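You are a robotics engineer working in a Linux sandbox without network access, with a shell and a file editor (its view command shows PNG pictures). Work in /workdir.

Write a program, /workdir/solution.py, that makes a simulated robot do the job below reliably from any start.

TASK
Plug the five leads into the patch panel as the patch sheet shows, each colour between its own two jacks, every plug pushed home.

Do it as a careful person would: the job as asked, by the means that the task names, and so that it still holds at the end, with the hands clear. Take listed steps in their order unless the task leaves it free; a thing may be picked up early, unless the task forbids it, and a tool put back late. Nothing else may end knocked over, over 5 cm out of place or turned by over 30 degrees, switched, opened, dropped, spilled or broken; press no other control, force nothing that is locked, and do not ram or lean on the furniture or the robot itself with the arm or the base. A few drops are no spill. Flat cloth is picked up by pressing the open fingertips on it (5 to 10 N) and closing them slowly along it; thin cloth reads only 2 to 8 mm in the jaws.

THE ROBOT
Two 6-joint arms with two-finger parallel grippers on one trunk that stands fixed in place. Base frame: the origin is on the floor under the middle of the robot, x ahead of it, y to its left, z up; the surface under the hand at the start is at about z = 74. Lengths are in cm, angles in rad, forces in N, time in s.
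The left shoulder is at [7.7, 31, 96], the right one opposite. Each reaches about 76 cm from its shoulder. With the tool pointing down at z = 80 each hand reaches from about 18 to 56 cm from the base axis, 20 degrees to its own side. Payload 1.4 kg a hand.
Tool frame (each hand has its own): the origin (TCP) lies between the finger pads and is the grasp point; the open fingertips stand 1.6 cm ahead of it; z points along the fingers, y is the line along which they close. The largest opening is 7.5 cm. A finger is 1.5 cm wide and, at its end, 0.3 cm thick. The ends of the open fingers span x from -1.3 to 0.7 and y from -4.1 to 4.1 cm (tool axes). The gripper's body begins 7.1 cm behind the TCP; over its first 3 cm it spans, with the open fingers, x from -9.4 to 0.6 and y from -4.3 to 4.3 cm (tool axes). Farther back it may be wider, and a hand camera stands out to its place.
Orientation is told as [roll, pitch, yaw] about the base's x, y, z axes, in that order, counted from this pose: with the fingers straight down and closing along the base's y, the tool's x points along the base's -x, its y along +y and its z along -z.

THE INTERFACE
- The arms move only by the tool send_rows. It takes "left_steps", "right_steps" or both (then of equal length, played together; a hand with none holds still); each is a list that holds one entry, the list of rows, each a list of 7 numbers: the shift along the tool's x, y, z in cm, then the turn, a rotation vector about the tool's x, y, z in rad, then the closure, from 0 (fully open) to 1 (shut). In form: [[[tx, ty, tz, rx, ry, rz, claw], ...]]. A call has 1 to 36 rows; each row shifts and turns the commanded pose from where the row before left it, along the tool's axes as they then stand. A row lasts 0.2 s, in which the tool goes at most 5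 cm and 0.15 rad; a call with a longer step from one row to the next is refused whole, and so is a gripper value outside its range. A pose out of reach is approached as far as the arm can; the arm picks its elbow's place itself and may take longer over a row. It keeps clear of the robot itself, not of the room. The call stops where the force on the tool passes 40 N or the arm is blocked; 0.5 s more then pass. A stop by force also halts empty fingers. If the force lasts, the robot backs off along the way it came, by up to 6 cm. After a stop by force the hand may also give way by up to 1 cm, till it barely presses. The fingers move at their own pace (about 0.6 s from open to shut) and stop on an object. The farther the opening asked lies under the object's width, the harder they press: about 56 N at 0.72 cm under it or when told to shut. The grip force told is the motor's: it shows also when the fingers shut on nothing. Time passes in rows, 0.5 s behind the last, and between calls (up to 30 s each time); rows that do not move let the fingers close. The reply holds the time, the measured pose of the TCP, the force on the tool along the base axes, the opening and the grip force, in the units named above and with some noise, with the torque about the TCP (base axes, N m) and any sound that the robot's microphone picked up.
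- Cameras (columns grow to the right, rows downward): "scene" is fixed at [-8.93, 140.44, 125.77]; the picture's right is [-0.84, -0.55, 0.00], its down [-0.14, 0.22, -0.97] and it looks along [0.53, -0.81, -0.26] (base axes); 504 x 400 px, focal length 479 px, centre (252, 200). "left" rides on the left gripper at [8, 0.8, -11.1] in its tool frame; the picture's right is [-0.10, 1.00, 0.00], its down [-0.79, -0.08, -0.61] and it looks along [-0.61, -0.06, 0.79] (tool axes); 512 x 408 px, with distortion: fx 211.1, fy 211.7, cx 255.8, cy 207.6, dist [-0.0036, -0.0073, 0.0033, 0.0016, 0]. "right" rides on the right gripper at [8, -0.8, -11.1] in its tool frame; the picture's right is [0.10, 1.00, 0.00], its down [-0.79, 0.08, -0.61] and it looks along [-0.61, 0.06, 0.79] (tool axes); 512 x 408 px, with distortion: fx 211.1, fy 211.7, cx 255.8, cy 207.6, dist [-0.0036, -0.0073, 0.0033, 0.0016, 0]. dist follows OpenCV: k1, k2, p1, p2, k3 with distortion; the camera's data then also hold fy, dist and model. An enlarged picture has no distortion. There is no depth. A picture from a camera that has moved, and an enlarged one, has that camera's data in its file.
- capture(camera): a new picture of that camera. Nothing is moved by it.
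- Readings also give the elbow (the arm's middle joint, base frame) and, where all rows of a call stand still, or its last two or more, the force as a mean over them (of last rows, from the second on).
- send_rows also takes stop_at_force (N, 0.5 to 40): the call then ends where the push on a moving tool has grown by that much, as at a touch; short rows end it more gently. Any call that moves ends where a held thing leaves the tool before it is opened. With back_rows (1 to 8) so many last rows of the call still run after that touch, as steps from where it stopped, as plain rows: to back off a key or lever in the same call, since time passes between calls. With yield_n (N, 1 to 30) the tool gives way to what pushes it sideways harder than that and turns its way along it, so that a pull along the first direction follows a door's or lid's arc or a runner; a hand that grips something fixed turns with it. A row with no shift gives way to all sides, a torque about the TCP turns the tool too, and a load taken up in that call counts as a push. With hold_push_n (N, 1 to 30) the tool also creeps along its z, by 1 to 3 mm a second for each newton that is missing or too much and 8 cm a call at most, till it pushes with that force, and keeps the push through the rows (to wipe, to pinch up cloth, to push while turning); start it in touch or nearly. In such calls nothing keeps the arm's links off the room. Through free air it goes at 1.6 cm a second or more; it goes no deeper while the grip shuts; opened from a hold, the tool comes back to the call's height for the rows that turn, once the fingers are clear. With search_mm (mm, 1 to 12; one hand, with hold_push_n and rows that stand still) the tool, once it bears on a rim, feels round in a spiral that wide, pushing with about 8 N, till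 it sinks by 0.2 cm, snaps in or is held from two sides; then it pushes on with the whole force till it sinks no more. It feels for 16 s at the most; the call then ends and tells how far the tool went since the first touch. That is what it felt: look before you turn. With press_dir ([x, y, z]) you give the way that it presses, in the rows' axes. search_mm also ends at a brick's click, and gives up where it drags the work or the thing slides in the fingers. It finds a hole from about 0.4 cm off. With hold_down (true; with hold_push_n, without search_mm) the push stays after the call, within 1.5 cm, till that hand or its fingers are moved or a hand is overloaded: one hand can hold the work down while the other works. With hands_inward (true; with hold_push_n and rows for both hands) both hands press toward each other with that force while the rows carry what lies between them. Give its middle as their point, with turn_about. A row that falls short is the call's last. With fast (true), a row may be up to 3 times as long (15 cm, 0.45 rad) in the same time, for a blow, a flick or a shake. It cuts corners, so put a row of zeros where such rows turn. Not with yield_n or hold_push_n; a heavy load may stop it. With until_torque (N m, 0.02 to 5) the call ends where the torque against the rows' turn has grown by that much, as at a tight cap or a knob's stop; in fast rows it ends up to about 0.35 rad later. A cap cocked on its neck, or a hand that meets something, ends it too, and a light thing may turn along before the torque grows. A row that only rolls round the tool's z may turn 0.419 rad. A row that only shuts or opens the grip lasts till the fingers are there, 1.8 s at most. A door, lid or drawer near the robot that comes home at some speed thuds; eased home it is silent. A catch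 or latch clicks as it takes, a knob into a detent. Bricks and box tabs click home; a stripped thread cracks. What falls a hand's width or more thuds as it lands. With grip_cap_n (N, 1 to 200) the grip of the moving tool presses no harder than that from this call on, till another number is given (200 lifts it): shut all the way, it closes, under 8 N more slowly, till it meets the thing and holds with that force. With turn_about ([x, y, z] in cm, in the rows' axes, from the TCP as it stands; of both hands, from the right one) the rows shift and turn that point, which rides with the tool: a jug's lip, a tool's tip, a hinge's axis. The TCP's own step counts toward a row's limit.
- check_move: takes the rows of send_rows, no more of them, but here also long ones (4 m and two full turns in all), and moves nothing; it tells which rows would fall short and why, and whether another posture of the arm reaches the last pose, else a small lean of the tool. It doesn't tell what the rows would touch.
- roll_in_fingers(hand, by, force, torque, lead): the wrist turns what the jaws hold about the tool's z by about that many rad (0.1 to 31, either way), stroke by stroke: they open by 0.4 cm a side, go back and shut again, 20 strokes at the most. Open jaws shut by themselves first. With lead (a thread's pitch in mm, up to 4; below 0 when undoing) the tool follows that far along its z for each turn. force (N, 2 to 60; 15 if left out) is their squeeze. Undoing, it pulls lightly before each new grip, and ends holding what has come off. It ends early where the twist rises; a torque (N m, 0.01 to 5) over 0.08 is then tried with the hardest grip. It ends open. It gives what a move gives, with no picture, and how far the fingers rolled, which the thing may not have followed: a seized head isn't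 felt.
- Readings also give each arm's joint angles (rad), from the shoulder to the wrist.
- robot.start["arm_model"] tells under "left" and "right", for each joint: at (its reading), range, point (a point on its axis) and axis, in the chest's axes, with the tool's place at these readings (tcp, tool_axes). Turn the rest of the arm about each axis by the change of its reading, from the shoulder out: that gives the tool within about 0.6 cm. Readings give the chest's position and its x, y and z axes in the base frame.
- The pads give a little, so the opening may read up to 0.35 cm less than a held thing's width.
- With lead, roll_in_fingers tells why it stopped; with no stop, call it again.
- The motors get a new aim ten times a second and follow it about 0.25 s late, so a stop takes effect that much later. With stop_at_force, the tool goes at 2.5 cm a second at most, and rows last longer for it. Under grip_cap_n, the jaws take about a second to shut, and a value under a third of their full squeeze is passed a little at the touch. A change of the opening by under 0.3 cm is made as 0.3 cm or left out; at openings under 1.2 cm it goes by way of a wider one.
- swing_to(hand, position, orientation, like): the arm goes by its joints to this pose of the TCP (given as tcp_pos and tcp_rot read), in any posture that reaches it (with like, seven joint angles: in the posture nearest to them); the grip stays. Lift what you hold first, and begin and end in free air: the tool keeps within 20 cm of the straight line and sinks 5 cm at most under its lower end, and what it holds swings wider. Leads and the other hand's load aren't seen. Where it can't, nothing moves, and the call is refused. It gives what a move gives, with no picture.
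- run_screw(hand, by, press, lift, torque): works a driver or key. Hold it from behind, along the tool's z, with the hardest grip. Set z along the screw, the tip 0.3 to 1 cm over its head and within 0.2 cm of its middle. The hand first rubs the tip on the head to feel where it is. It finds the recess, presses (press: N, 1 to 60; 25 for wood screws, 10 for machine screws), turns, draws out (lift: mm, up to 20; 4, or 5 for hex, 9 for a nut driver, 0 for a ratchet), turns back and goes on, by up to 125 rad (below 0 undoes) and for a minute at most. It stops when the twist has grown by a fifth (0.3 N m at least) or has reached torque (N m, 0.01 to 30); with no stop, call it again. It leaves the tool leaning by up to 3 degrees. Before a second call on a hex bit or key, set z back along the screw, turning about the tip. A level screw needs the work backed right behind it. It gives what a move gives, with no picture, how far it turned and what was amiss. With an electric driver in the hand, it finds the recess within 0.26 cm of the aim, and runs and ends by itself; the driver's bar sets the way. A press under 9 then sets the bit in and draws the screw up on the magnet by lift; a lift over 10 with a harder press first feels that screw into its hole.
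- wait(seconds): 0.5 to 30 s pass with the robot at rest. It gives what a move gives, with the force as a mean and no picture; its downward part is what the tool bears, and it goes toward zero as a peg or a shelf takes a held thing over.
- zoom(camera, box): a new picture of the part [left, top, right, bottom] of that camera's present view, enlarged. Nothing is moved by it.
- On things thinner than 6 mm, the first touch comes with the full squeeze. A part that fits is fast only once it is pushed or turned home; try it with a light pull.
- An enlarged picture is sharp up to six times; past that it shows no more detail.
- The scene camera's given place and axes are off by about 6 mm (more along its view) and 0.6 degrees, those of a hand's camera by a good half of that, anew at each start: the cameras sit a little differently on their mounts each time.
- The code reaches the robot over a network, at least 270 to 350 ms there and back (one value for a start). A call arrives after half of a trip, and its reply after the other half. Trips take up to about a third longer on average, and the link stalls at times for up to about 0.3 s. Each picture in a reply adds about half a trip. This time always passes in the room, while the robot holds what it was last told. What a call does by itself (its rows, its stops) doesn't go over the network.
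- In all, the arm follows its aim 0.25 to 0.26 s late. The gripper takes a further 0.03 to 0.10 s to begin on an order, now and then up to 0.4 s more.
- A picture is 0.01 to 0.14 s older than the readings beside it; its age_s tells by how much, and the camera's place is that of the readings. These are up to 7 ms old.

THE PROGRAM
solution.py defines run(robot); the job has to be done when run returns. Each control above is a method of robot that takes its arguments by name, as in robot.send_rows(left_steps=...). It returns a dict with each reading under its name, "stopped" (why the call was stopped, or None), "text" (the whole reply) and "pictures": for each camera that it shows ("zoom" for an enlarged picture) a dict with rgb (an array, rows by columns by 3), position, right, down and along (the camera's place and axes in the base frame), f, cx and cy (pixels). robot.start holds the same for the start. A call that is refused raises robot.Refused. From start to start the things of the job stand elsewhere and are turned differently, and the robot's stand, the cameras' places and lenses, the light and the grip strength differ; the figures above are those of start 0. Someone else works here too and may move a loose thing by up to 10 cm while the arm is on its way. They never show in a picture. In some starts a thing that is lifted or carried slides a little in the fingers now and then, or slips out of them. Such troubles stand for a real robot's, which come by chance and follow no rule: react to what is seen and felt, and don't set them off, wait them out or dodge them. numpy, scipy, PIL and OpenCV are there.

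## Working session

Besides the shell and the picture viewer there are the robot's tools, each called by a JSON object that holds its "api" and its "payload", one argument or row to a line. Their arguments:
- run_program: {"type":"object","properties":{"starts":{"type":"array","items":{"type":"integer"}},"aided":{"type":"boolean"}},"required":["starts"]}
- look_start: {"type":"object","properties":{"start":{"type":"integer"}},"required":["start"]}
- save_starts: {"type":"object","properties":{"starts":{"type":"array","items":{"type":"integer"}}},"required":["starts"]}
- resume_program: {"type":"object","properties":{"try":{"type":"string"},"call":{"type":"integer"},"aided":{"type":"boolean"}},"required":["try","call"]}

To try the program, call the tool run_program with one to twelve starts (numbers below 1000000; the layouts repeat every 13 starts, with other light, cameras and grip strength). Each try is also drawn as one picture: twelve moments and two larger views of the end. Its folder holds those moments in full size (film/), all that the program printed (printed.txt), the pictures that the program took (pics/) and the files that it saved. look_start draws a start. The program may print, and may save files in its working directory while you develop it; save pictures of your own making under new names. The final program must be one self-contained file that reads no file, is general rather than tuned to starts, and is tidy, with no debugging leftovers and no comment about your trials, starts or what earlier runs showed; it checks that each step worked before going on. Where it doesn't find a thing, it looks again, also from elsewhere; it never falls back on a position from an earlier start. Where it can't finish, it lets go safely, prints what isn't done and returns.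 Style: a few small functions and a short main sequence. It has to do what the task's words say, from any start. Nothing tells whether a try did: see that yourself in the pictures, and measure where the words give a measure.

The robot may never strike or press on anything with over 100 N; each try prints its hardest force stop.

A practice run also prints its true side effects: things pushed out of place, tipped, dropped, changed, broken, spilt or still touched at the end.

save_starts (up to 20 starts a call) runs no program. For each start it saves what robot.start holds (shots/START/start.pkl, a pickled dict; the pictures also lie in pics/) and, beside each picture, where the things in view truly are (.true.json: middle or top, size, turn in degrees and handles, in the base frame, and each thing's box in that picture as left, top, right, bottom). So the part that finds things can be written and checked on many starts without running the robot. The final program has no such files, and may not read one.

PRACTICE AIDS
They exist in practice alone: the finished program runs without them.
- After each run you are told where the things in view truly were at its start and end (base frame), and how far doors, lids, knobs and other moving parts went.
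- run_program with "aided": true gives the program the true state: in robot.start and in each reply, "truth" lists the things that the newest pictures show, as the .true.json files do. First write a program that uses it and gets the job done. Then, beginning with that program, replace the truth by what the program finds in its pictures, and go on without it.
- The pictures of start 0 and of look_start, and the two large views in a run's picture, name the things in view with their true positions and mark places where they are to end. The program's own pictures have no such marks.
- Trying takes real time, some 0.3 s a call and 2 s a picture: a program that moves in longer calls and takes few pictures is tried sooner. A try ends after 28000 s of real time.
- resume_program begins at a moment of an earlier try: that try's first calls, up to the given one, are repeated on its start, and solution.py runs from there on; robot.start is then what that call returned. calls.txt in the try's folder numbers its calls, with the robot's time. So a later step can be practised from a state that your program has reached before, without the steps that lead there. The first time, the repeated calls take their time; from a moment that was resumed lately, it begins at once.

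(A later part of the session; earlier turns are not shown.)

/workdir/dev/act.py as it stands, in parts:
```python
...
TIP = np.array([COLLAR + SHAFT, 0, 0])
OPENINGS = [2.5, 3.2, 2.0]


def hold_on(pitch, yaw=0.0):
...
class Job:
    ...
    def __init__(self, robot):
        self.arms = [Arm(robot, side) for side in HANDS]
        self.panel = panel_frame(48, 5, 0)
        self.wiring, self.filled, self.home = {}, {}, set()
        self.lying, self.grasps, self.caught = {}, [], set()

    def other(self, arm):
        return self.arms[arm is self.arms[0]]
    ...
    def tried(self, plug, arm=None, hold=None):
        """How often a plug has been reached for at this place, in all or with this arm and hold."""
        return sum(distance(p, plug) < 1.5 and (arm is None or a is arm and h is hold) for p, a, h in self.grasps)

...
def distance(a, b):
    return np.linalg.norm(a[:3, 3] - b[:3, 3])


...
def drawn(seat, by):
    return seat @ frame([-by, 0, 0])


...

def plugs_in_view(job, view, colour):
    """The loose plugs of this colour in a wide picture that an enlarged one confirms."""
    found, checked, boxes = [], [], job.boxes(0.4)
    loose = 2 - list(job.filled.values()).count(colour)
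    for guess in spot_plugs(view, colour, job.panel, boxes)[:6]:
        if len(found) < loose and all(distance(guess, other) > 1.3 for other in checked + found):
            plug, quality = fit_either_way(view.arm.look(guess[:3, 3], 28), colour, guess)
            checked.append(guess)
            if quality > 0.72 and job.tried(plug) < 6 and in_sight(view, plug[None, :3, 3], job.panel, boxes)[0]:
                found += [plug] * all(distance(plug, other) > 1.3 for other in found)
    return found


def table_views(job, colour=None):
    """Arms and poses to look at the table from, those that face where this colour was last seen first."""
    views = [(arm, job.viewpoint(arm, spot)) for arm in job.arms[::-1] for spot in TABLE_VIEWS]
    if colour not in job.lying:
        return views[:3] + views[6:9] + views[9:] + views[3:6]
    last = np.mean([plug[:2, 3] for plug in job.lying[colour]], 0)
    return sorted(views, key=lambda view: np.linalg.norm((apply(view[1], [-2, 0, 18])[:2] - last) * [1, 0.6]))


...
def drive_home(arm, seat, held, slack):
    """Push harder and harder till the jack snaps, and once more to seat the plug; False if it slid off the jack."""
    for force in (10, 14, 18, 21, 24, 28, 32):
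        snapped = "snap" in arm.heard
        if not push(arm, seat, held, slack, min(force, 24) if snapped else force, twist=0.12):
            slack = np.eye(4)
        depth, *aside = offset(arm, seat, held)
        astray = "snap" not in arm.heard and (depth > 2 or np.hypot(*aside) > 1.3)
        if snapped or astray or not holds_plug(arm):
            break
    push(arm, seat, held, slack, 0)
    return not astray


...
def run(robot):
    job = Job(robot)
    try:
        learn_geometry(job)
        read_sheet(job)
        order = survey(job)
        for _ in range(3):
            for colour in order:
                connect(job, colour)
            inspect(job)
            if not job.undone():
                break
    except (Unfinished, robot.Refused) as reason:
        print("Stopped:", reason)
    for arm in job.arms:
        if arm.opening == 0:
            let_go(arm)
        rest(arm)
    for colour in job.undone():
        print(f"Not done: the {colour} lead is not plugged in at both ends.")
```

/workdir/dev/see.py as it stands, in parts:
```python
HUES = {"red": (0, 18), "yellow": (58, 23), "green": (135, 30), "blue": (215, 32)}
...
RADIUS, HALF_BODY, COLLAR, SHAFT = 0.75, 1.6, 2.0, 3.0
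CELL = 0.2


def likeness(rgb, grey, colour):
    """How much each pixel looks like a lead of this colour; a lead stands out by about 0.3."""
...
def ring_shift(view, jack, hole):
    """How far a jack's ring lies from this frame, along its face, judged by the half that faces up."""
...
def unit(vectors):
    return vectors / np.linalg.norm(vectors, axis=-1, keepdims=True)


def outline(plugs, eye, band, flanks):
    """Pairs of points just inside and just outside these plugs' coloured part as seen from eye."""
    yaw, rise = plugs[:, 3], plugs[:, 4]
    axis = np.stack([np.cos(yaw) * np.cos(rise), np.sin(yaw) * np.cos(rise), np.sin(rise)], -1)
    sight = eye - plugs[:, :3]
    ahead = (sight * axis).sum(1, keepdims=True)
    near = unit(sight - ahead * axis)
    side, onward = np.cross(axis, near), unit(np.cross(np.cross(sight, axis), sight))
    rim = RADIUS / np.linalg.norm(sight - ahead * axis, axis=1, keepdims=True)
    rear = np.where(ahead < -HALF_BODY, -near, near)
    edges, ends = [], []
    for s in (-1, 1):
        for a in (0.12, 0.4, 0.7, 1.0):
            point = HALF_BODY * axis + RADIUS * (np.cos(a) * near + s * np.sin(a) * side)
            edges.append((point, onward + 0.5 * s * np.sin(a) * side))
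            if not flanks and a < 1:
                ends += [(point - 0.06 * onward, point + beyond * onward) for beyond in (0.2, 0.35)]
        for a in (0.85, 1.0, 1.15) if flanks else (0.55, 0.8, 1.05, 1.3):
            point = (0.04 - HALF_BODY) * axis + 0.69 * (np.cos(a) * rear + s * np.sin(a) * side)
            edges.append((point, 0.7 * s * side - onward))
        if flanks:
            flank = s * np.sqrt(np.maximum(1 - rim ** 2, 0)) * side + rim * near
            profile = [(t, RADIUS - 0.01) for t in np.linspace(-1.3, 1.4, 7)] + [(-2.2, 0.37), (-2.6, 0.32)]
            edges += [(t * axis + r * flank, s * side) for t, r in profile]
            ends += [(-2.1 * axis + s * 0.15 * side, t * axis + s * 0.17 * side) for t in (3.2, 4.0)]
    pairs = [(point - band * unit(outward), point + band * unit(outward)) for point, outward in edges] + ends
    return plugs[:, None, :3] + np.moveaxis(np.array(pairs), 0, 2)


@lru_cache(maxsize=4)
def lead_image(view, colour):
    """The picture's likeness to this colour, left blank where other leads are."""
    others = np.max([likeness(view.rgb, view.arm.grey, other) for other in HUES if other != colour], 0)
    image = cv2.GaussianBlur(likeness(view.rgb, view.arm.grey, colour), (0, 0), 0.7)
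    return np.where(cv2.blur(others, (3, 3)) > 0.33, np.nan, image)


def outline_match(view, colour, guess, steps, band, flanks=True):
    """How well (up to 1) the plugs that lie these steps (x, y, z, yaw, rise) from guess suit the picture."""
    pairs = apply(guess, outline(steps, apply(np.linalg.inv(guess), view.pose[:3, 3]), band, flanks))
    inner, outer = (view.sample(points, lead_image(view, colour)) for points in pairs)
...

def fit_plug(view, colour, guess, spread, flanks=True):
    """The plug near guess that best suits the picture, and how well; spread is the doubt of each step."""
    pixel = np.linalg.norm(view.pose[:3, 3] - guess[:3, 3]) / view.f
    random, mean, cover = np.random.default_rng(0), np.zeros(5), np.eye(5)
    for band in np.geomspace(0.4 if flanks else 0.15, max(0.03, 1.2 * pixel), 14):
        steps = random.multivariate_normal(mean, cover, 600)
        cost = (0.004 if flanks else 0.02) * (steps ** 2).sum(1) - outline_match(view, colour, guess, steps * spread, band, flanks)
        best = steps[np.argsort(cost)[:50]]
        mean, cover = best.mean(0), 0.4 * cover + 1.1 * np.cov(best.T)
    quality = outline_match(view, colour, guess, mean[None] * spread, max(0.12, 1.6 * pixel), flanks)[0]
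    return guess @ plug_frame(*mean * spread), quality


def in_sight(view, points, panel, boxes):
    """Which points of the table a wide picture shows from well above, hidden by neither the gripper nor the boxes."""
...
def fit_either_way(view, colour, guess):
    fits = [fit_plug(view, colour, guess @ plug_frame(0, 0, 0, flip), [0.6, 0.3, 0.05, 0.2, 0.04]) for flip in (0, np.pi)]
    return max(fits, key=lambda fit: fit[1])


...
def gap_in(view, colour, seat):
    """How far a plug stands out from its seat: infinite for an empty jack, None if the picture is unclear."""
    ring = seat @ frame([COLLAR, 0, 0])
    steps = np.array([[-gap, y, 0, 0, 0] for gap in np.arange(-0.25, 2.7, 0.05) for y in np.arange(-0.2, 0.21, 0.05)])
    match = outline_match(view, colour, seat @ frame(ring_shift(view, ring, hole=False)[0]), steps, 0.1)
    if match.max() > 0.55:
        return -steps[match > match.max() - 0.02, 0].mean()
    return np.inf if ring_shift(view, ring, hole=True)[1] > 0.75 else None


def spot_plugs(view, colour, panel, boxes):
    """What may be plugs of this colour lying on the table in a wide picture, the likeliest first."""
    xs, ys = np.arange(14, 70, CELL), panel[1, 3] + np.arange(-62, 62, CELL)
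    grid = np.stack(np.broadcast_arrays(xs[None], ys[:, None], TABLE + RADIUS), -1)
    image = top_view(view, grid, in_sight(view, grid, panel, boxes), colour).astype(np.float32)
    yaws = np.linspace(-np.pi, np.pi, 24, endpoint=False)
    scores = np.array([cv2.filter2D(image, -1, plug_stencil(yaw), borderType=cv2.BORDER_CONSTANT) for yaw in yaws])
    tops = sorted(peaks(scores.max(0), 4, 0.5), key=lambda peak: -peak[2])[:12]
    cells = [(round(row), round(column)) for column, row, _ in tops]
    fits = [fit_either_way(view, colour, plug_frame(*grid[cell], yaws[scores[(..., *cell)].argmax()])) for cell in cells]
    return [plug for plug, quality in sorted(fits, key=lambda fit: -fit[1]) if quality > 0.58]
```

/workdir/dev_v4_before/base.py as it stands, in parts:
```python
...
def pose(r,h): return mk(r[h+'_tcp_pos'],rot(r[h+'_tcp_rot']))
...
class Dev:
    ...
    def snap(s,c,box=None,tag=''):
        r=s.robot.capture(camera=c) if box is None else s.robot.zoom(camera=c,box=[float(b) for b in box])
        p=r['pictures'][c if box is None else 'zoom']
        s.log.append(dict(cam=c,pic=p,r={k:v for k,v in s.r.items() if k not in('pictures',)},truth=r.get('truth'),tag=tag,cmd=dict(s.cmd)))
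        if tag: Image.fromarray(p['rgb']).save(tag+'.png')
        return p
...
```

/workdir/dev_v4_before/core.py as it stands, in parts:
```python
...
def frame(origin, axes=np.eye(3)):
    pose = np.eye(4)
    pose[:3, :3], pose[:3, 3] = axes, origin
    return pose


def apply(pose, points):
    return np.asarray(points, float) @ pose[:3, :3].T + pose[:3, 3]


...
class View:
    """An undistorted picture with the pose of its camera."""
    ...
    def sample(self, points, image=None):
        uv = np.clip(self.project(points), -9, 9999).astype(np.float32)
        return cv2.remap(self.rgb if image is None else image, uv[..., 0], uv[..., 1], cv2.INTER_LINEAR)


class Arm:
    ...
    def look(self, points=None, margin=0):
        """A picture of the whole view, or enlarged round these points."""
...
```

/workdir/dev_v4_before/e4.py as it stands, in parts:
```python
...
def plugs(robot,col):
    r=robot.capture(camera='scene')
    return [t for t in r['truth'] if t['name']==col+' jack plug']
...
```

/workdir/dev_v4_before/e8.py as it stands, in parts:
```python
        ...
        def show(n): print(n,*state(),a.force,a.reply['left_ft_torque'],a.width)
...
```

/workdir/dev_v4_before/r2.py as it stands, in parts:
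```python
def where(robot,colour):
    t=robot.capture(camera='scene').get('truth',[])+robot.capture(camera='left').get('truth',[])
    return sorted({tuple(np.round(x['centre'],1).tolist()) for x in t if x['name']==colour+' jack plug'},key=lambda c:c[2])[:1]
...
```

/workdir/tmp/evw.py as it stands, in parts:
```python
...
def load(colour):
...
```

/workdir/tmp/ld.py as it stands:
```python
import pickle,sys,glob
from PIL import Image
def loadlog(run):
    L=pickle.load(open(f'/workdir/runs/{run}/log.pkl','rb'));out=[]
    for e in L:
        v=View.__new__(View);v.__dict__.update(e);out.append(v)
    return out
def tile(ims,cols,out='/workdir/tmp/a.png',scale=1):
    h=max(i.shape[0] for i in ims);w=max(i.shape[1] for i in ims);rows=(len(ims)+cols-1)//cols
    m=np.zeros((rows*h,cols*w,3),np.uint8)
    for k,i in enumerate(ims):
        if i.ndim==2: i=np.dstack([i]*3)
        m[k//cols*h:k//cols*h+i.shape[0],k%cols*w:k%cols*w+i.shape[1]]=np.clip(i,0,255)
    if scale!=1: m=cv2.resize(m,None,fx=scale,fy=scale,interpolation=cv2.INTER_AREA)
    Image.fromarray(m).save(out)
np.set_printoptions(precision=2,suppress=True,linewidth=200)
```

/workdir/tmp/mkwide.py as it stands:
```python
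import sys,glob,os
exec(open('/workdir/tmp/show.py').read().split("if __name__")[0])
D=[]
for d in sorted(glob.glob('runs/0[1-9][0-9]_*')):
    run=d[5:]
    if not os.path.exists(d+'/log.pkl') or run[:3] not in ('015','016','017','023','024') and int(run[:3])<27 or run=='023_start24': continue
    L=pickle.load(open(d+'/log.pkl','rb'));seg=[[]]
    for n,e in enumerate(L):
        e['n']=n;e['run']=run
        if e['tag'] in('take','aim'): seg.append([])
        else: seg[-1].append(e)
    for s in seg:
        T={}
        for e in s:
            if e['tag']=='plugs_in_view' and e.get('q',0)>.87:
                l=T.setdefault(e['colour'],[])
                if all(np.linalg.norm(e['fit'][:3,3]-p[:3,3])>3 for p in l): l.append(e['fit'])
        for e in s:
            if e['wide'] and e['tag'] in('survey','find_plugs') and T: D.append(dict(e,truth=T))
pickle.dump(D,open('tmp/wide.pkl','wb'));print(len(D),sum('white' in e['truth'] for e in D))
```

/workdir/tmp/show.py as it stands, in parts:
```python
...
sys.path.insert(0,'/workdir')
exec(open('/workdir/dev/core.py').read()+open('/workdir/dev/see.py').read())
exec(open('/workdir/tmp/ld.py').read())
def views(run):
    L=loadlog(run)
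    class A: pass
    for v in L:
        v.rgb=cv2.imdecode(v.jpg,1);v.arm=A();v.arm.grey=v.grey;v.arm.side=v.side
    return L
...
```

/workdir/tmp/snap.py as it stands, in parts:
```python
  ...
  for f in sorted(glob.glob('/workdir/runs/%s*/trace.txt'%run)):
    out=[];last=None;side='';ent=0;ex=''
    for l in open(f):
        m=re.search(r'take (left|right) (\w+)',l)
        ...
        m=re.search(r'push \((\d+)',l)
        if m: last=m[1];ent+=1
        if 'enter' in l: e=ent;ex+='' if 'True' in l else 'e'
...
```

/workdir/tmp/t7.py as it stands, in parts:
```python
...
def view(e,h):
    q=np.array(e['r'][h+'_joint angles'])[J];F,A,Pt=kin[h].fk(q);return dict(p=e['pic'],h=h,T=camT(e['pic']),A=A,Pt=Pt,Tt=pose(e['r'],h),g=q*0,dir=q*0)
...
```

```bash
cd /workdir && grep -n 'stopped' runs/027_start29/trace.txt | cut -c1-300; python3 tmp/show.py -c3 027_start29 32 33 34 36 37 57; python3 - <<'E'
import sys
sys.argv=sys.argv[:1]
exec(open('/workdir/tmp/show.py').read().split("if __name__")[0])
L=views('027_start29')
for n in (33,34):
    v=L[n];p=v.fit
    pts=apply(p,[[[0,y,0] for y in (-2,-1.5,-1.1,-.9,-.7,-.5,-.3,0,.3,.5,.7,.9,1.1,1.5,2)]])
    rgb=v.sample(pts);print(rgb[0].T);print(likeness(rgb,v.grey,'yellow'))
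E
```

```text
462: 1296    ! left push {'stopped': 'stopped in row 7 (left hand): the arm was blocked; the commanded pose is now the measured one'} [44.36 -1.08 79.29 -0.06 -0.68  0.03]
[[243 240 252 255 254 255 255 242 164 137 103  35  77 197 229]
 [234 233 249 254 255 255 250 202 122 102  83  25  68 188 221]
 [216 214 212 224 245 207 140  53  25  30  44  12  59 170 203]]
[[0.   0.   0.   0.   0.   0.   0.38 0.6  0.6  0.6  0.49 0.4  0.   0.   0.  ]]
[[235 229 231 247 250 248 253 249 174 133  90  48  90 222 238]
 [226 220 221 248 252 254 250 215 132  97  72  40  81 214 231]
 [209 200 194 206 234 220 152  70  28  30  47  29  70 197 216]]
[[0.   0.   0.   0.   0.   0.   0.33 0.6  0.6  0.6  0.32 0.21 0.   0.   0.  ]]
```

View /workdir/tmp/a.png

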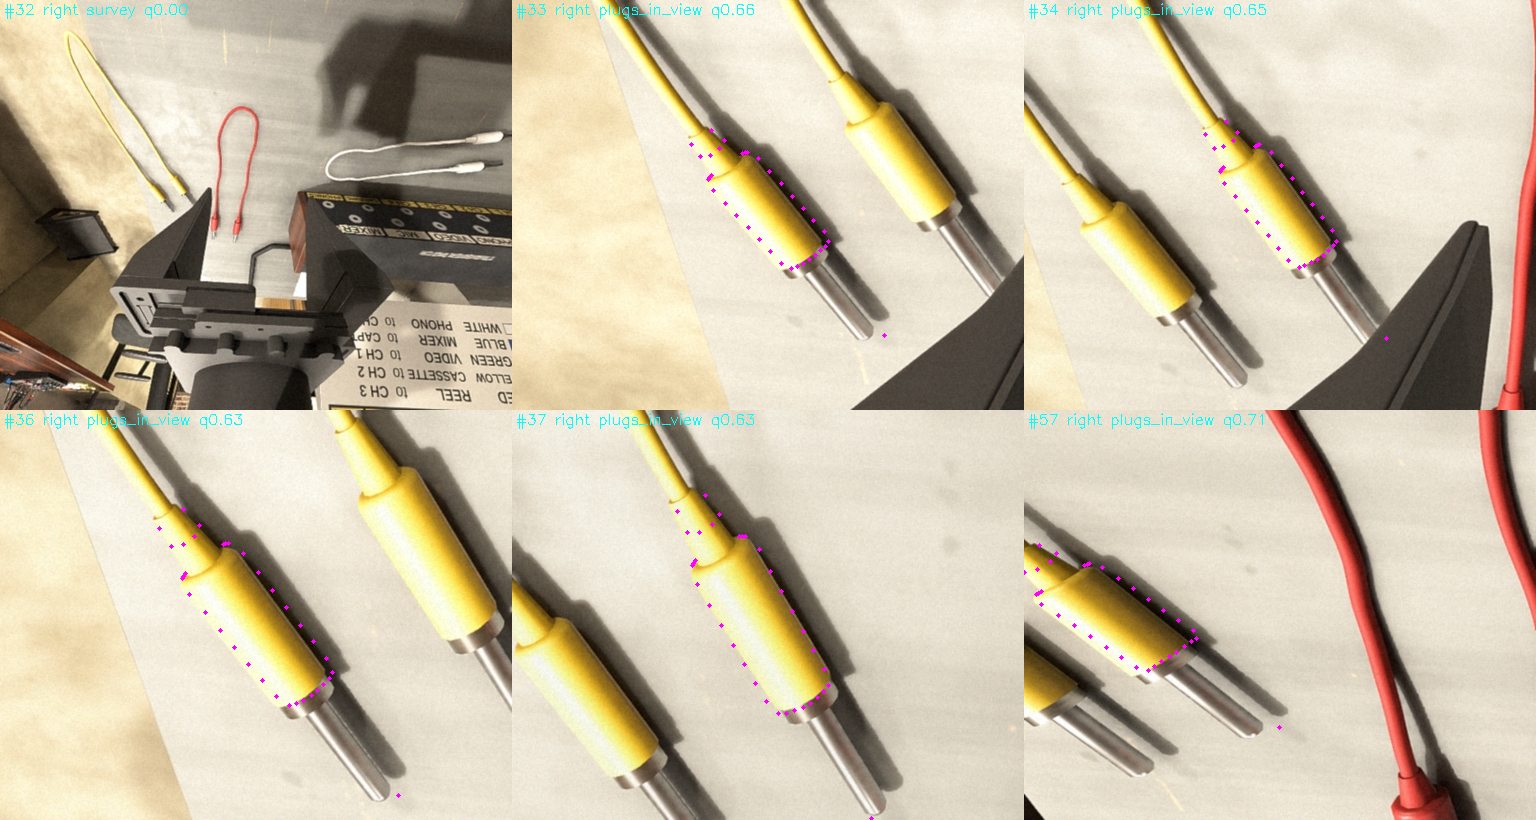

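```bash
cd /workdir; grep -n '' runs/027_start29/trace.txt | sed -n '/final 9/,+0p;445,480p' | grep -v verify | cut -c1-220
cat > tmp/t46.py <<'E'
import sys,glob
sys.argv=sys.argv[:1]
exec(open('/workdir/tmp/show.py').read().split("if __name__")[0])
old=lead_image
def mk(level,a,b):
    @lru_cache(maxsize=4)
    def f(view,colour):
        im=old(view,colour)
        return np.maximum(im,level*np.clip((cv2.GaussianBlur(view.rgb[...,1],(0,0),1).astype(np.float32)-a)/b,0,1))
    return f
V=[]
for d in sorted(glob.glob('runs/02[347]_*')):
    L=views(d[5:]);S=[(n,v) for n,v in enumerate(L) if v.tag=='plugs_in_view' and getattr(v,'colour','')=='yellow']
    for n,v in S[:14]: v.name='%s#%d'%(d[5:],n);V.append(v)
V=[v for v in V if v.rgb[...,1].max()>245]
print(len(V))
for v in V:
    out=[]
    for f in (mk(.25,238,12),mk(.25,228,20)):
        lead_image=f;p,q=fit_either_way(v,'yellow',v.guess);out.append((p,q))
    if max(abs(q-v.q) for p,q in out)>.05: print(v.name,v.fit[:2,3],'%.2f'%v.q,' '.join('%.2f %s'%(q,(np.linalg.inv(v.fit)@p)[:2,3]) for p,q in out))
E
python3 tmp/t46.py
```

```text
307:  917    final 9 1.25
323:  988    final 9 0.37
340: 1053    final 9 -0.05
395: 1145    final 9 -0.05
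445: 1233      seen #228 blue -0.07
446: 1233    final 5 -0.07
447: 1235      seen #229 blue -0.03
448: 1235    final 10 -0.03
449: 1237      seen #230 white 0.56
450: 1237    final 9 0.56
450: 1237    final 9 0.56
451: 1237 > press_again (, 9, 0.56, 0)
452: 1246      fit take white #231 <45.3 -1.5 78.3 y2 r6> q0.90 d [0.11 0.02 0.73] [ 0.   -0.11  0.04]
453: 1250      fit take white #232 <45.0 -1.5 78.3 y1 r5> q0.78 d [-0.23 -0.03  0.  ] [ 0.    0.02 -0.01]
454: 1257      steps -0.09,0.07,-0.26 | 0.10,-0.16,0.08 | 0.24,-0.09,-0.00 | -0.00,-0.10,0.25 | 0.07,-0.21,-0.03 | 0.07,-0.18,0.13
455: 1257    take left white <45.2 -1.5 77.6 y0 r0> pitch,yaw [-0.7  0. ] -> [ 0.15 -0.    0.19] 1.32
456: 1263      push (10,) True [-0.25  0.44  0.67] [ 2.4 -1.6  0.5] [-12.6, -1.5, 6.9] 1.32 dev 6.3
457: 1269      push (14,) True [-0.1   0.54  0.75] [ 3.  -0.9  0.4] [-18.2, -0.7, 8.4] 1.32 dev 9.2
458: 1275      push (18,) True [0.06 0.6  0.8 ] [ 3.1 -1.5  0.4] [-21.5, -0.4, 7.8] 1.32 dev 11.7
459: 1282      push (21,) True [0.18 0.64 0.86] [ 3.2 -1.3  0.6] [-23.3, -0.7, 7.6] 1.32 dev 13.6
460: 1288      push (24,) True [0.3  0.71 0.91] [ 3.  -1.8  0.7] [-25.3, -1.6, 7.4] 1.32 dev 15.4
461: 1294      push (28,) True [0.44 0.78 0.99] [ 3.4 -2.4  0.9] [-28.8, -2.2, 7.6] 1.32 dev 17.9
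462: 1296    ! left push {'stopped': 'stopped in row 7 (left hand): the arm was blocked; the commanded pose is now the measured one'} [44.36 -1.08 79.29 -0.06 -0.68  0.03]
463: 1296      push (32,) False [-0.46  0.33  0.65] [-2.9  1.1 -0.6] [-1.4, -1.6, -1.0] 1.32 dev 0.0
464: 1297      push (0,) True [-0.47  0.27  0.49] [ 0.7 -1.5  0.1] [-6.3, 2.3, 3.4] 1.32 dev 0.6
465: 1297    snapped False 
466: 1301 < press_again False
467: 1310      seen #233 white 0.07
468: 1310    final 9 0.07
468: 1310    final 9 0.07
469: 1319      seen #234 green -0.03
470: 1319    final 3 -0.03
471: 1321      seen #235 red -0.05
472: 1321    final 8 -0.05
473: 1323      seen #236 white 0.18
474: 1323    final 2 0.18
475: 1325      seen #237 red 0.02
476: 1325    final 1 0.02
477: 1327      seen #238 green -0.02
478: 1327    final 6 -0.02
122
023_start21#22 [ 53.7  -44.14] 0.72 0.87 [-0.03 -0.  ] 0.82 [-0.03  0.  ]
023_start21#23 [ 55.52 -39.78] 0.88 0.94 [-0.06  0.02] 0.92 [-0.06  0.02]
023_start21#112 [ 54.26 -44.66] 0.83 0.96 [0. 0.] 0.95 [-0.  0.]
023_start21#113 [ 56.06 -40.3 ] 0.92 0.97 [-0.01  0.  ] 0.97 [-0.01  0.  ]
023_start24#23 [ 52.44 -37.48] 0.73 0.93 [-0.02 -0.03] 0.93 [ 0.   -0.06]
023_start24#168 [ 54.4  -42.58] 0.52 0.59 [ 0.02 -0.02] 0.63 [ 0.03 -0.04]
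023_start24#169 [ 53.06 -38.04] 0.60 0.90 [0.   0.01] 0.92 [-0. -0.]
023_start24#171 [ 52.87 -37.93] 0.55 0.82 [-0.07  0.01] 0.84 [-0.07 -0.  ]
023_start24#179 [ 36.39 -21.57] 0.19 0.30 [ 2.17 -0.53] 0.30 [ 2.07 -0.58]
023_start24#182 [43.86 12.58] 0.23 0.44 [ 1.3 -1.2] 0.43 [ 1.33 -1.21]
024_start24#24 [ 53.57 -45.33] 0.68 0.85 [ 0.   -0.08] 0.76 [ 0.01 -0.06]
024_start24#25 [ 52.29 -40.88] 0.68 0.91 [ 0.   -0.07] 0.87 [ 0.01 -0.07]
024_start24#36 [ 53.85 -45.89] 0.59 0.71 [ 0.01 -0.  ] 0.68 [0.02 0.  ]
024_start24#37 [ 52.56 -41.35] 0.59 0.74 [ 0.01 -0.02] 0.72 [ 0.01 -0.02]
024_start24#39 [ 54.03 -46.11] 0.61 0.92 [ 0.   -0.01] 0.88 [ 0.01 -0.01]
024_start24#40 [ 52.7  -41.57] 0.58 0.86 [ 0.01 -0.03] 0.87 [ 0.02 -0.05]
024_start24#42 [ 52.63 -40.99] 0.74 0.87 [-0.03  0.04] 0.91 [-0.03  0.03]
024_start24#142 [ 54.14 -45.92] 0.63 0.92 [-0.   -0.01] 0.88 [ 0. -0.]
024_start24#143 [ 52.77 -41.38] 0.58 0.84 [ 0.   -0.03] 0.83 [ 0.01 -0.  ]
024_start24#145 [ 53.91 -45.86] 0.56 0.65 [0.02 0.  ] 0.64 [ 0.03 -0.  ]
027_start29#22 [ 49.79 -45.4 ] 0.47 0.57 [-0.14 -0.26] 0.55 [-0.19 -0.32]
027_start29#23 [ 47.76 -41.41] 0.67 0.69 [-0.03 -0.04] 0.84 [-0.07 -0.26]
027_start29#24 [ 53.44 -49.37] 0.27 0.17 [0.19 0.01] 0.20 [0.29 0.03]
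027_start29#33 [ 50.06 -46.09] 0.66 0.91 [-0.02 -0.14] 0.88 [-0.   -0.15]
027_start29#34 [ 47.99 -41.92] 0.65 0.92 [-0.   -0.11] 0.87 [ 0.05 -0.22]
027_start29#36 [ 50.26 -46.36] 0.63 0.89 [ 0.02 -0.19] 0.83 [ 0.04 -0.21]
027_start29#37 [ 48.29 -42.28] 0.63 0.87 [-0.05  0.07] 0.91 [-0.04  0.07]
```

```bash
cd /workdir && grep -n 'seen #.*white' runs/027_start29/trace.txt; python3 tmp/show.py -c4 -s0.75 027_start29 $(grep 'seen #.*white' runs/027_start29/trace.txt | sed 's/.*#//; s/ .*//' | head -12)
```

```text
76:  224      seen #68 white 0.03
115:  347      seen #76 white 0.02
306:  917      seen #150 white 1.25
322:  988      seen #153 white 0.37
339: 1053      seen #156 white -0.05
345: 1066      seen #159 white 0.15
394: 1145      seen #193 white -0.05
400: 1158      seen #196 white 0.15
449: 1237      seen #230 white 0.56
467: 1310      seen #233 white 0.07
473: 1323      seen #236 white 0.18
```

View /workdir/tmp/a.png

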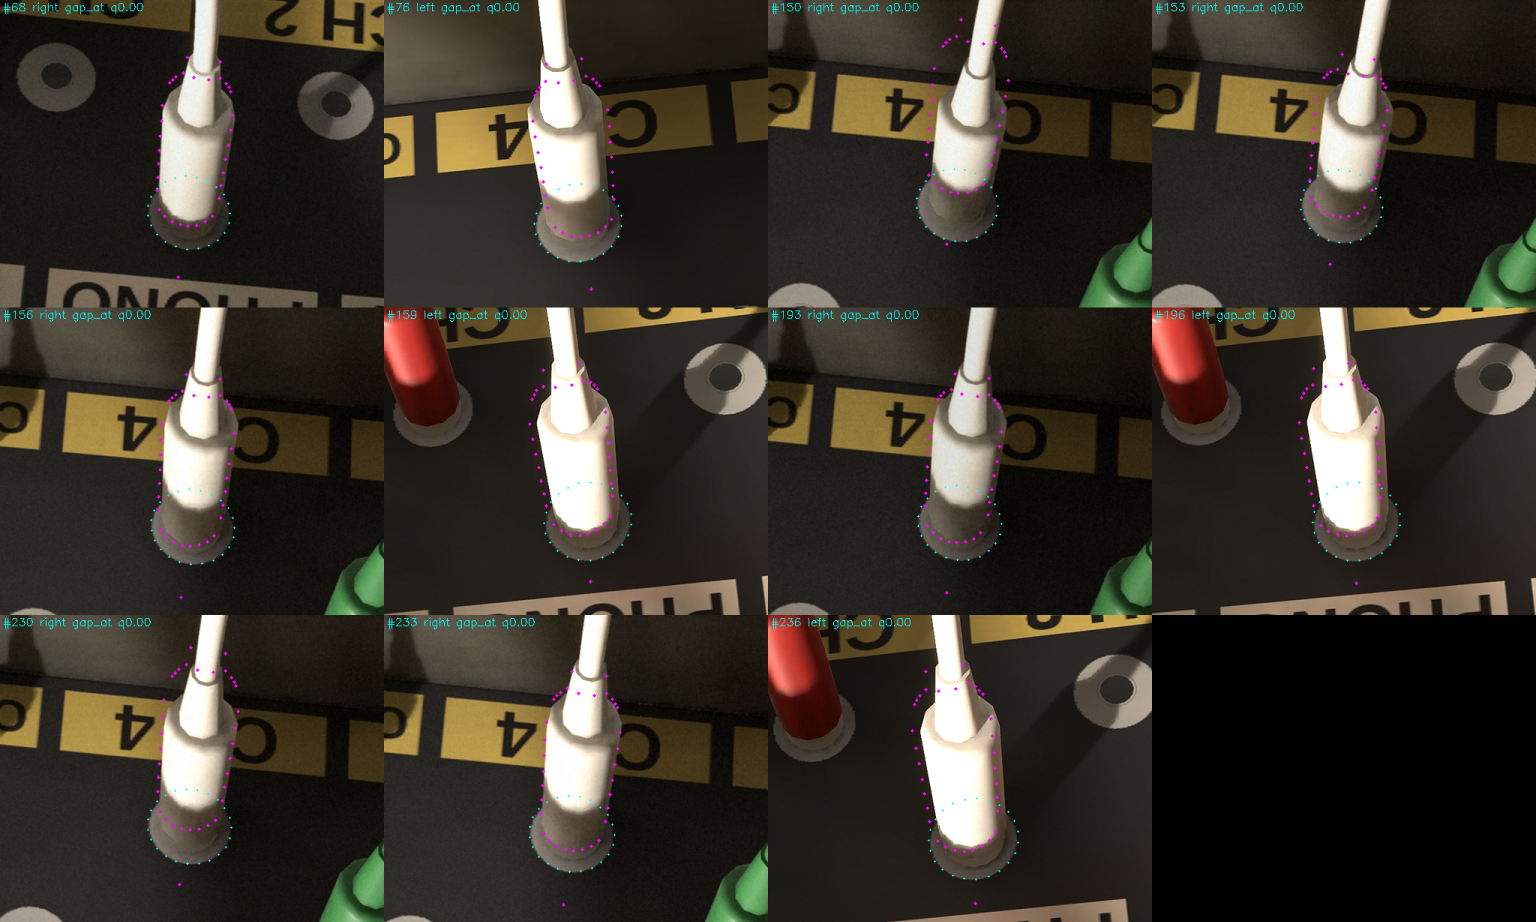

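```bash
cd /workdir && cat > tmp/t47.py <<'E'
import sys,glob
sys.argv=sys.argv[:1]
exec(open('/workdir/tmp/show.py').read().split("if __name__")[0])
exec(open('/workdir/dev/act.py').read())
front=np.zeros(36,bool);front[[0,1,2,3,16,17,18,19]]=True
res={w:[] for w in (1,.5,.25,0)};names=[]
for d in sorted(glob.glob('runs/02[347]_*')+glob.glob('runs/017_*')):
    if '023_start24' in d or '017_start9' in d: continue
    L=pickle.load(open(d+'/log.pkl','rb'))
    for n,e in enumerate(L):
        if e['tag']!='gap_at' or 'jack' not in e: continue
        v=View.__new__(View);v.__dict__.update(e);v.rgb=cv2.imdecode(v.jpg,1)
        class A: pass
        v.arm=A();v.arm.grey=v.grey
        seat=drawn(v.jack,COLLAR)@frame(v.shift)
        steps = np.array([[-gap, y, 0, 0, 0] for gap in np.arange(-0.25, 2.7, 0.05) for y in np.arange(-0.2, 0.21, 0.05)])
        pairs = apply(seat, outline(steps, apply(np.linalg.inv(seat), v.pose[:3, 3]), .1, True))
        inner, outer = (v.sample(p, lead_image(v, v.colour)) for p in pairs)
        c=np.tanh((inner-outer)/.2);names.append((d[5:],n,v.colour))
        for w in res:
            W=np.where(front,w,1.);m=np.nansum(c*W,1)/(W.sum()-.6*(np.isnan(c)*W).sum(1))
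            g=-steps[m>m.max()-.02,0].mean();far=np.abs(-steps[:,0]-g)>.5
            res[w].append((g,m.max(),m.max()-m[far].max()))
for w,r in res.items():
    r=np.array(r);print(w,len(r),'gap pct',np.percentile(r[:,0],[1,10,50,90,99]),'q',np.percentile(r[:,1],[1,5,50]),'margin',np.percentile(r[:,2],[1,5,50]))
    print('   ',[(names[i],r[i].round(2).tolist()) for i in np.flatnonzero((r[:,0]>.3)|(r[:,1]<.56))])
E
python3 tmp/t47.py
```

```text
1 564 gap pct [-0.16 -0.08 -0.02  0.07  0.22] q [0.66 0.73 0.93] margin [0.05 0.1  0.39]
    [(('023_start19', 55, 'white'), [0.9, 0.18, 0.14]), (('023_start22', 134, 'white'), [2.05, 0.9, 0.31]), (('024_start24', 184, 'white'), [-0.25, 0.13, 0.15]), (('027_start29', 150, 'white'), [1.25, 0.67, 0.05]), (('027_start29', 153, 'white'), [0.37, 0.62, 0.0]), (('027_start29', 230, 'white'), [0.56, 0.64, 0.0])]
0.5 564 gap pct [-0.15 -0.09 -0.03  0.05  0.14] q [0.74 0.79 0.94] margin [0.1  0.14 0.33]
    [(('023_start19', 55, 'white'), [0.9, 0.15, 0.1]), (('023_start22', 134, 'white'), [2.05, 0.89, 0.23]), (('024_start24', 184, 'white'), [-0.25, 0.16, 0.16])]
0.25 564 gap pct [-0.14 -0.1  -0.03  0.05  0.15] q [0.76 0.83 0.95] margin [0.11 0.15 0.31]
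    [(('023_start19', 55, 'white'), [0.9, 0.13, 0.07]), (('023_start22', 134, 'white'), [2.05, 0.88, 0.14]), (('024_start24', 184, 'white'), [-0.25, 0.17, 0.15])]
0 564 gap pct [-0.17 -0.12 -0.05  0.04  0.2 ] q [0.75 0.84 0.95] margin [0.11 0.17 0.28]
    [(('023_start19', 55, 'white'), [0.45, 0.11, 0.04]), (('023_start22', 134, 'white'), [1.7, 0.92, 0.13]), (('024_start24', 184, 'white'), [-0.25, 0.19, 0.15])]
```

```bash
cd /workdir && python3 - <<'E'
s=open('dev/see.py').read()
old=s[s.index('def outline('):s.index('def fit_plug')]
s=s.replace(old,'''def outline(plugs, eye, band, flanks):
    """Pairs of points just inside and just outside these plugs' coloured part as seen from eye, the front edge first."""
    yaw, rise = plugs[:, 3], plugs[:, 4]
    axis = np.stack([np.cos(yaw) * np.cos(rise), np.sin(yaw) * np.cos(rise), np.sin(rise)], -1)
    sight = eye - plugs[:, :3]
    ahead = (sight * axis).sum(1, keepdims=True)
    near = unit(sight - ahead * axis)
    side, onward = np.cross(axis, near), unit(np.cross(np.cross(sight, axis), sight))
    rim = RADIUS / np.linalg.norm(sight - ahead * axis, axis=1, keepdims=True)
    rear = np.where(ahead < -HALF_BODY, -near, near)
    edges, ends = [], []
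    for a in FRONT_EDGE:
        point = HALF_BODY * axis + RADIUS * (np.cos(a) * near + np.sin(a) * side)
        edges.append((point, onward + 0.5 * np.sin(a) * side))
        if not flanks and abs(a) < 1:
            ends += [(point - 0.06 * onward, point + beyond * onward) for beyond in (0.2, 0.35)]
    for outward in (-side, side):
        for a in (0.85, 1.0, 1.15) if flanks else (0.55, 0.8, 1.05, 1.3):
            point = (0.04 - HALF_BODY) * axis + 0.69 * (np.cos(a) * rear + np.sin(a) * outward)
            edges.append((point, 0.7 * outward - onward))
        if flanks:
            flank = np.sqrt(np.maximum(1 - rim ** 2, 0)) * outward + rim * near
            edges += [(along * axis + radius * flank, outward) for along, radius in PROFILE]
            ends += [(-2.1 * axis + 0.15 * outward, along * axis + 0.17 * outward) for along in (3.2, 4.0)]
    pairs = [(point - band * unit(normal), point + band * unit(normal)) for point, normal in edges] + ends
    return plugs[:, None, :3] + np.moveaxis(np.array(pairs), 0, 2)


@lru_cache(maxsize=4)
def lead_image(view, colour):
    """The picture's likeness to this colour, left blank where other leads are; glare could be any colour."""
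    others = np.max([likeness(view.rgb, view.arm.grey, other) for other in HUES if other != colour], 0)
    glare = np.clip((cv2.GaussianBlur(view.rgb[..., 1].astype(np.float32), (0, 0), 1) - 236) / 50, 0, 0.25)
    image = np.maximum(cv2.GaussianBlur(likeness(view.rgb, view.arm.grey, colour), (0, 0), 0.7), glare)
    return np.where(cv2.blur(others, (3, 3)) > 0.33, np.nan, image)


def outline_match(view, colour, guess, steps, band, flanks=True, front=1.0):
    """How well (up to 1) the plugs that lie these steps (x, y, z, yaw, rise) from guess suit the picture."""
    pairs = apply(guess, outline(steps, apply(np.linalg.inv(guess), view.pose[:3, 3]), band, flanks))
    inner, outer = (view.sample(points, lead_image(view, colour)) for points in pairs)
    weights = np.where(np.arange(inner.shape[1]) < len(FRONT_EDGE), front, 1)
    contrast = np.tanh((inner - outer) / 0.2)
    return np.nan_to_num(contrast) @ weights / (np.where(np.isnan(contrast), 0.4, 1) @ weights)


''')
s=s.replace('''CELL = 0.2
''','''FRONT_EDGE = (-1.0, -0.7, -0.4, -0.12, 0.12, 0.4, 0.7, 1.0)
PROFILE = [(along, RADIUS - 0.01) for along in np.linspace(-1.3, 1.4, 7)] + [(-2.2, 0.37), (-2.6, 0.32)]
CELL = 0.2
''')
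s=s.replace('''    match = outline_match(view, colour, seat @ frame(ring_shift(view, ring, hole=False)[0]), steps, 0.1)
''','''    match = outline_match(view, colour, seat @ frame(ring_shift(view, ring, hole=False)[0]), steps, 0.1, front=0.4)
''')
s=s.replace('''if quality > 0.58]''','''if quality > 0.5]''')
open('dev/see.py','w').write(s)
s=open('dev/act.py').read()
old=s[s.index('def plugs_in_view'):s.index('def table_views')]
s=s.replace(old,'''def plugs_in_view(job, view, colour):
    """The loose plugs of this colour in a wide picture that an enlarged one confirms."""
    found, boxes = [], job.boxes(0.4)
    loose = 2 - list(job.filled.values()).count(colour)
    for guess in spot_plugs(view, colour, job.panel, boxes)[:5]:
        if sum(quality > 0.8 for _, quality in found) < loose and all(distance(guess, other) > 1.3 for other, _ in found):
            plug, quality = fit_either_way(view.arm.look(guess[:3, 3], 28), colour, guess)
            fresh = job.tried(plug) < 6 and all(distance(plug, other) > 1.3 for other, _ in found)
            if fresh and quality > job.least_match and in_sight(view, plug[None, :3, 3], job.panel, boxes)[0]:
                found.append((plug, quality))
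    return [plug for plug, _ in sorted(found, key=lambda fit: -fit[1])[:loose]]


''')
s=s.replace('''        self.lying, self.grasps, self.caught = {}, [], set()
''','''        self.lying, self.grasps, self.caught = {}, [], set()
        self.least_match = LEAST_MATCHES[0]
''')
s=s.replace('''OPENINGS = [2.5, 3.2, 2.0]
''','''OPENINGS = [2.5, 3.2, 2.0]
LEAST_MATCHES = [0.75, 0.68, 0.6, 0.55]
''')
s=s.replace('''        for _ in range(3):
            for colour in order:''','''        for least_match in LEAST_MATCHES:
            job.least_match = least_match
            for colour in order:''')
s=s.replace("(10, 14, 18, 21, 24, 28, 32)","(10, 14, 18, 21, 24, 28)")
open('dev/act.py','w').write(s)
s=open('tmp/snap.py').read()
s=s.replace("""        if m: last=m[1];ent+=1""","""        if m and m[1]!='0': ent+=1
        if m and (m[1]!='0') and not snap: last=m[1]
        if m and heard: snap=True
        if "'snap'" in l: heard=True
        if 'ASTRAY' in l: ex+='A'
        if 'press_again' in l and '>' in l: ex+='P'
        if 'take ' in l: heard=snap=False""").replace("ent=0;ex=''\n    for l","ent=0;ex='';heard=snap=False\n    for l")
open('tmp/snap.py','w').write(s)
E
sh build.sh; python3 tmp/snap.py 027; sed -i "s/'015','016','017','023','024') and int(run\[:3\])<27/'015','016','017','023','024') and int(run[:3])<27/" tmp/mkwide.py; python3 tmp/mkwide.py; python3 tmp/show.py -c3 015_start2 28 017_start8 30 024_start15 28
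```

```text
027_start26 lY0:14/e2 rR1:18 rW2:14 lG3:18/e2 rB5:14/e2 lG6:21/e2 rY7:18/e2 rR8:14/e2 rW9:18/e2 lB10:14 
027_start27 lY0:10/e2 rR1:14/e6/e rW2:14 lG3:14 lB5:14 lG6:14/e2 rY7:14/e6/e rR8:14/e2 lW9:14/e2/eeAL lB10:14 
027_start28 lY0:18/e2 lR1:14 rW2:14 lG3:18/e2 lB5:14 lG6:18/e2 lY7:10/e2/L rR8:14 rW9:14 lB10:10/e2 
027_start29 lR1:14/e2 rW2:14 lG3:14 lB5:14 lG6:14/e2 rR8:14/e2 lW9:14/e6/e lB10:14 PAPP!
027_start30 lY0:14 lR1:14 rW2:21 lG3:14 lB5:14 lG6:14 rY7:14 rR8:14/e2 rW9:14 lB10:14 
027_start31 lY0:14/e2 lR1:10/e2 rW2:14 lG3:14 lB5:14 lG6:14/e2 rY7:14 rR8:14/e14/ee rW9:14/e2 lB10:18/e2 
027_start32 lY0:10/e2 lR1:10/e2 lW2:14/xxxTL lG3:14 lB5:14/e2 lG6:14/e2 lY7:14/L rR8:18 rW9:14 lB10:14 
027_start33 lY0:14 lR1:14 rW2:14 lG3:18/e2 lB5:18 lG6:18/e5 rY7:14/e2 rR8:18/e4 lW9:14 lB10:14 
448 188
```

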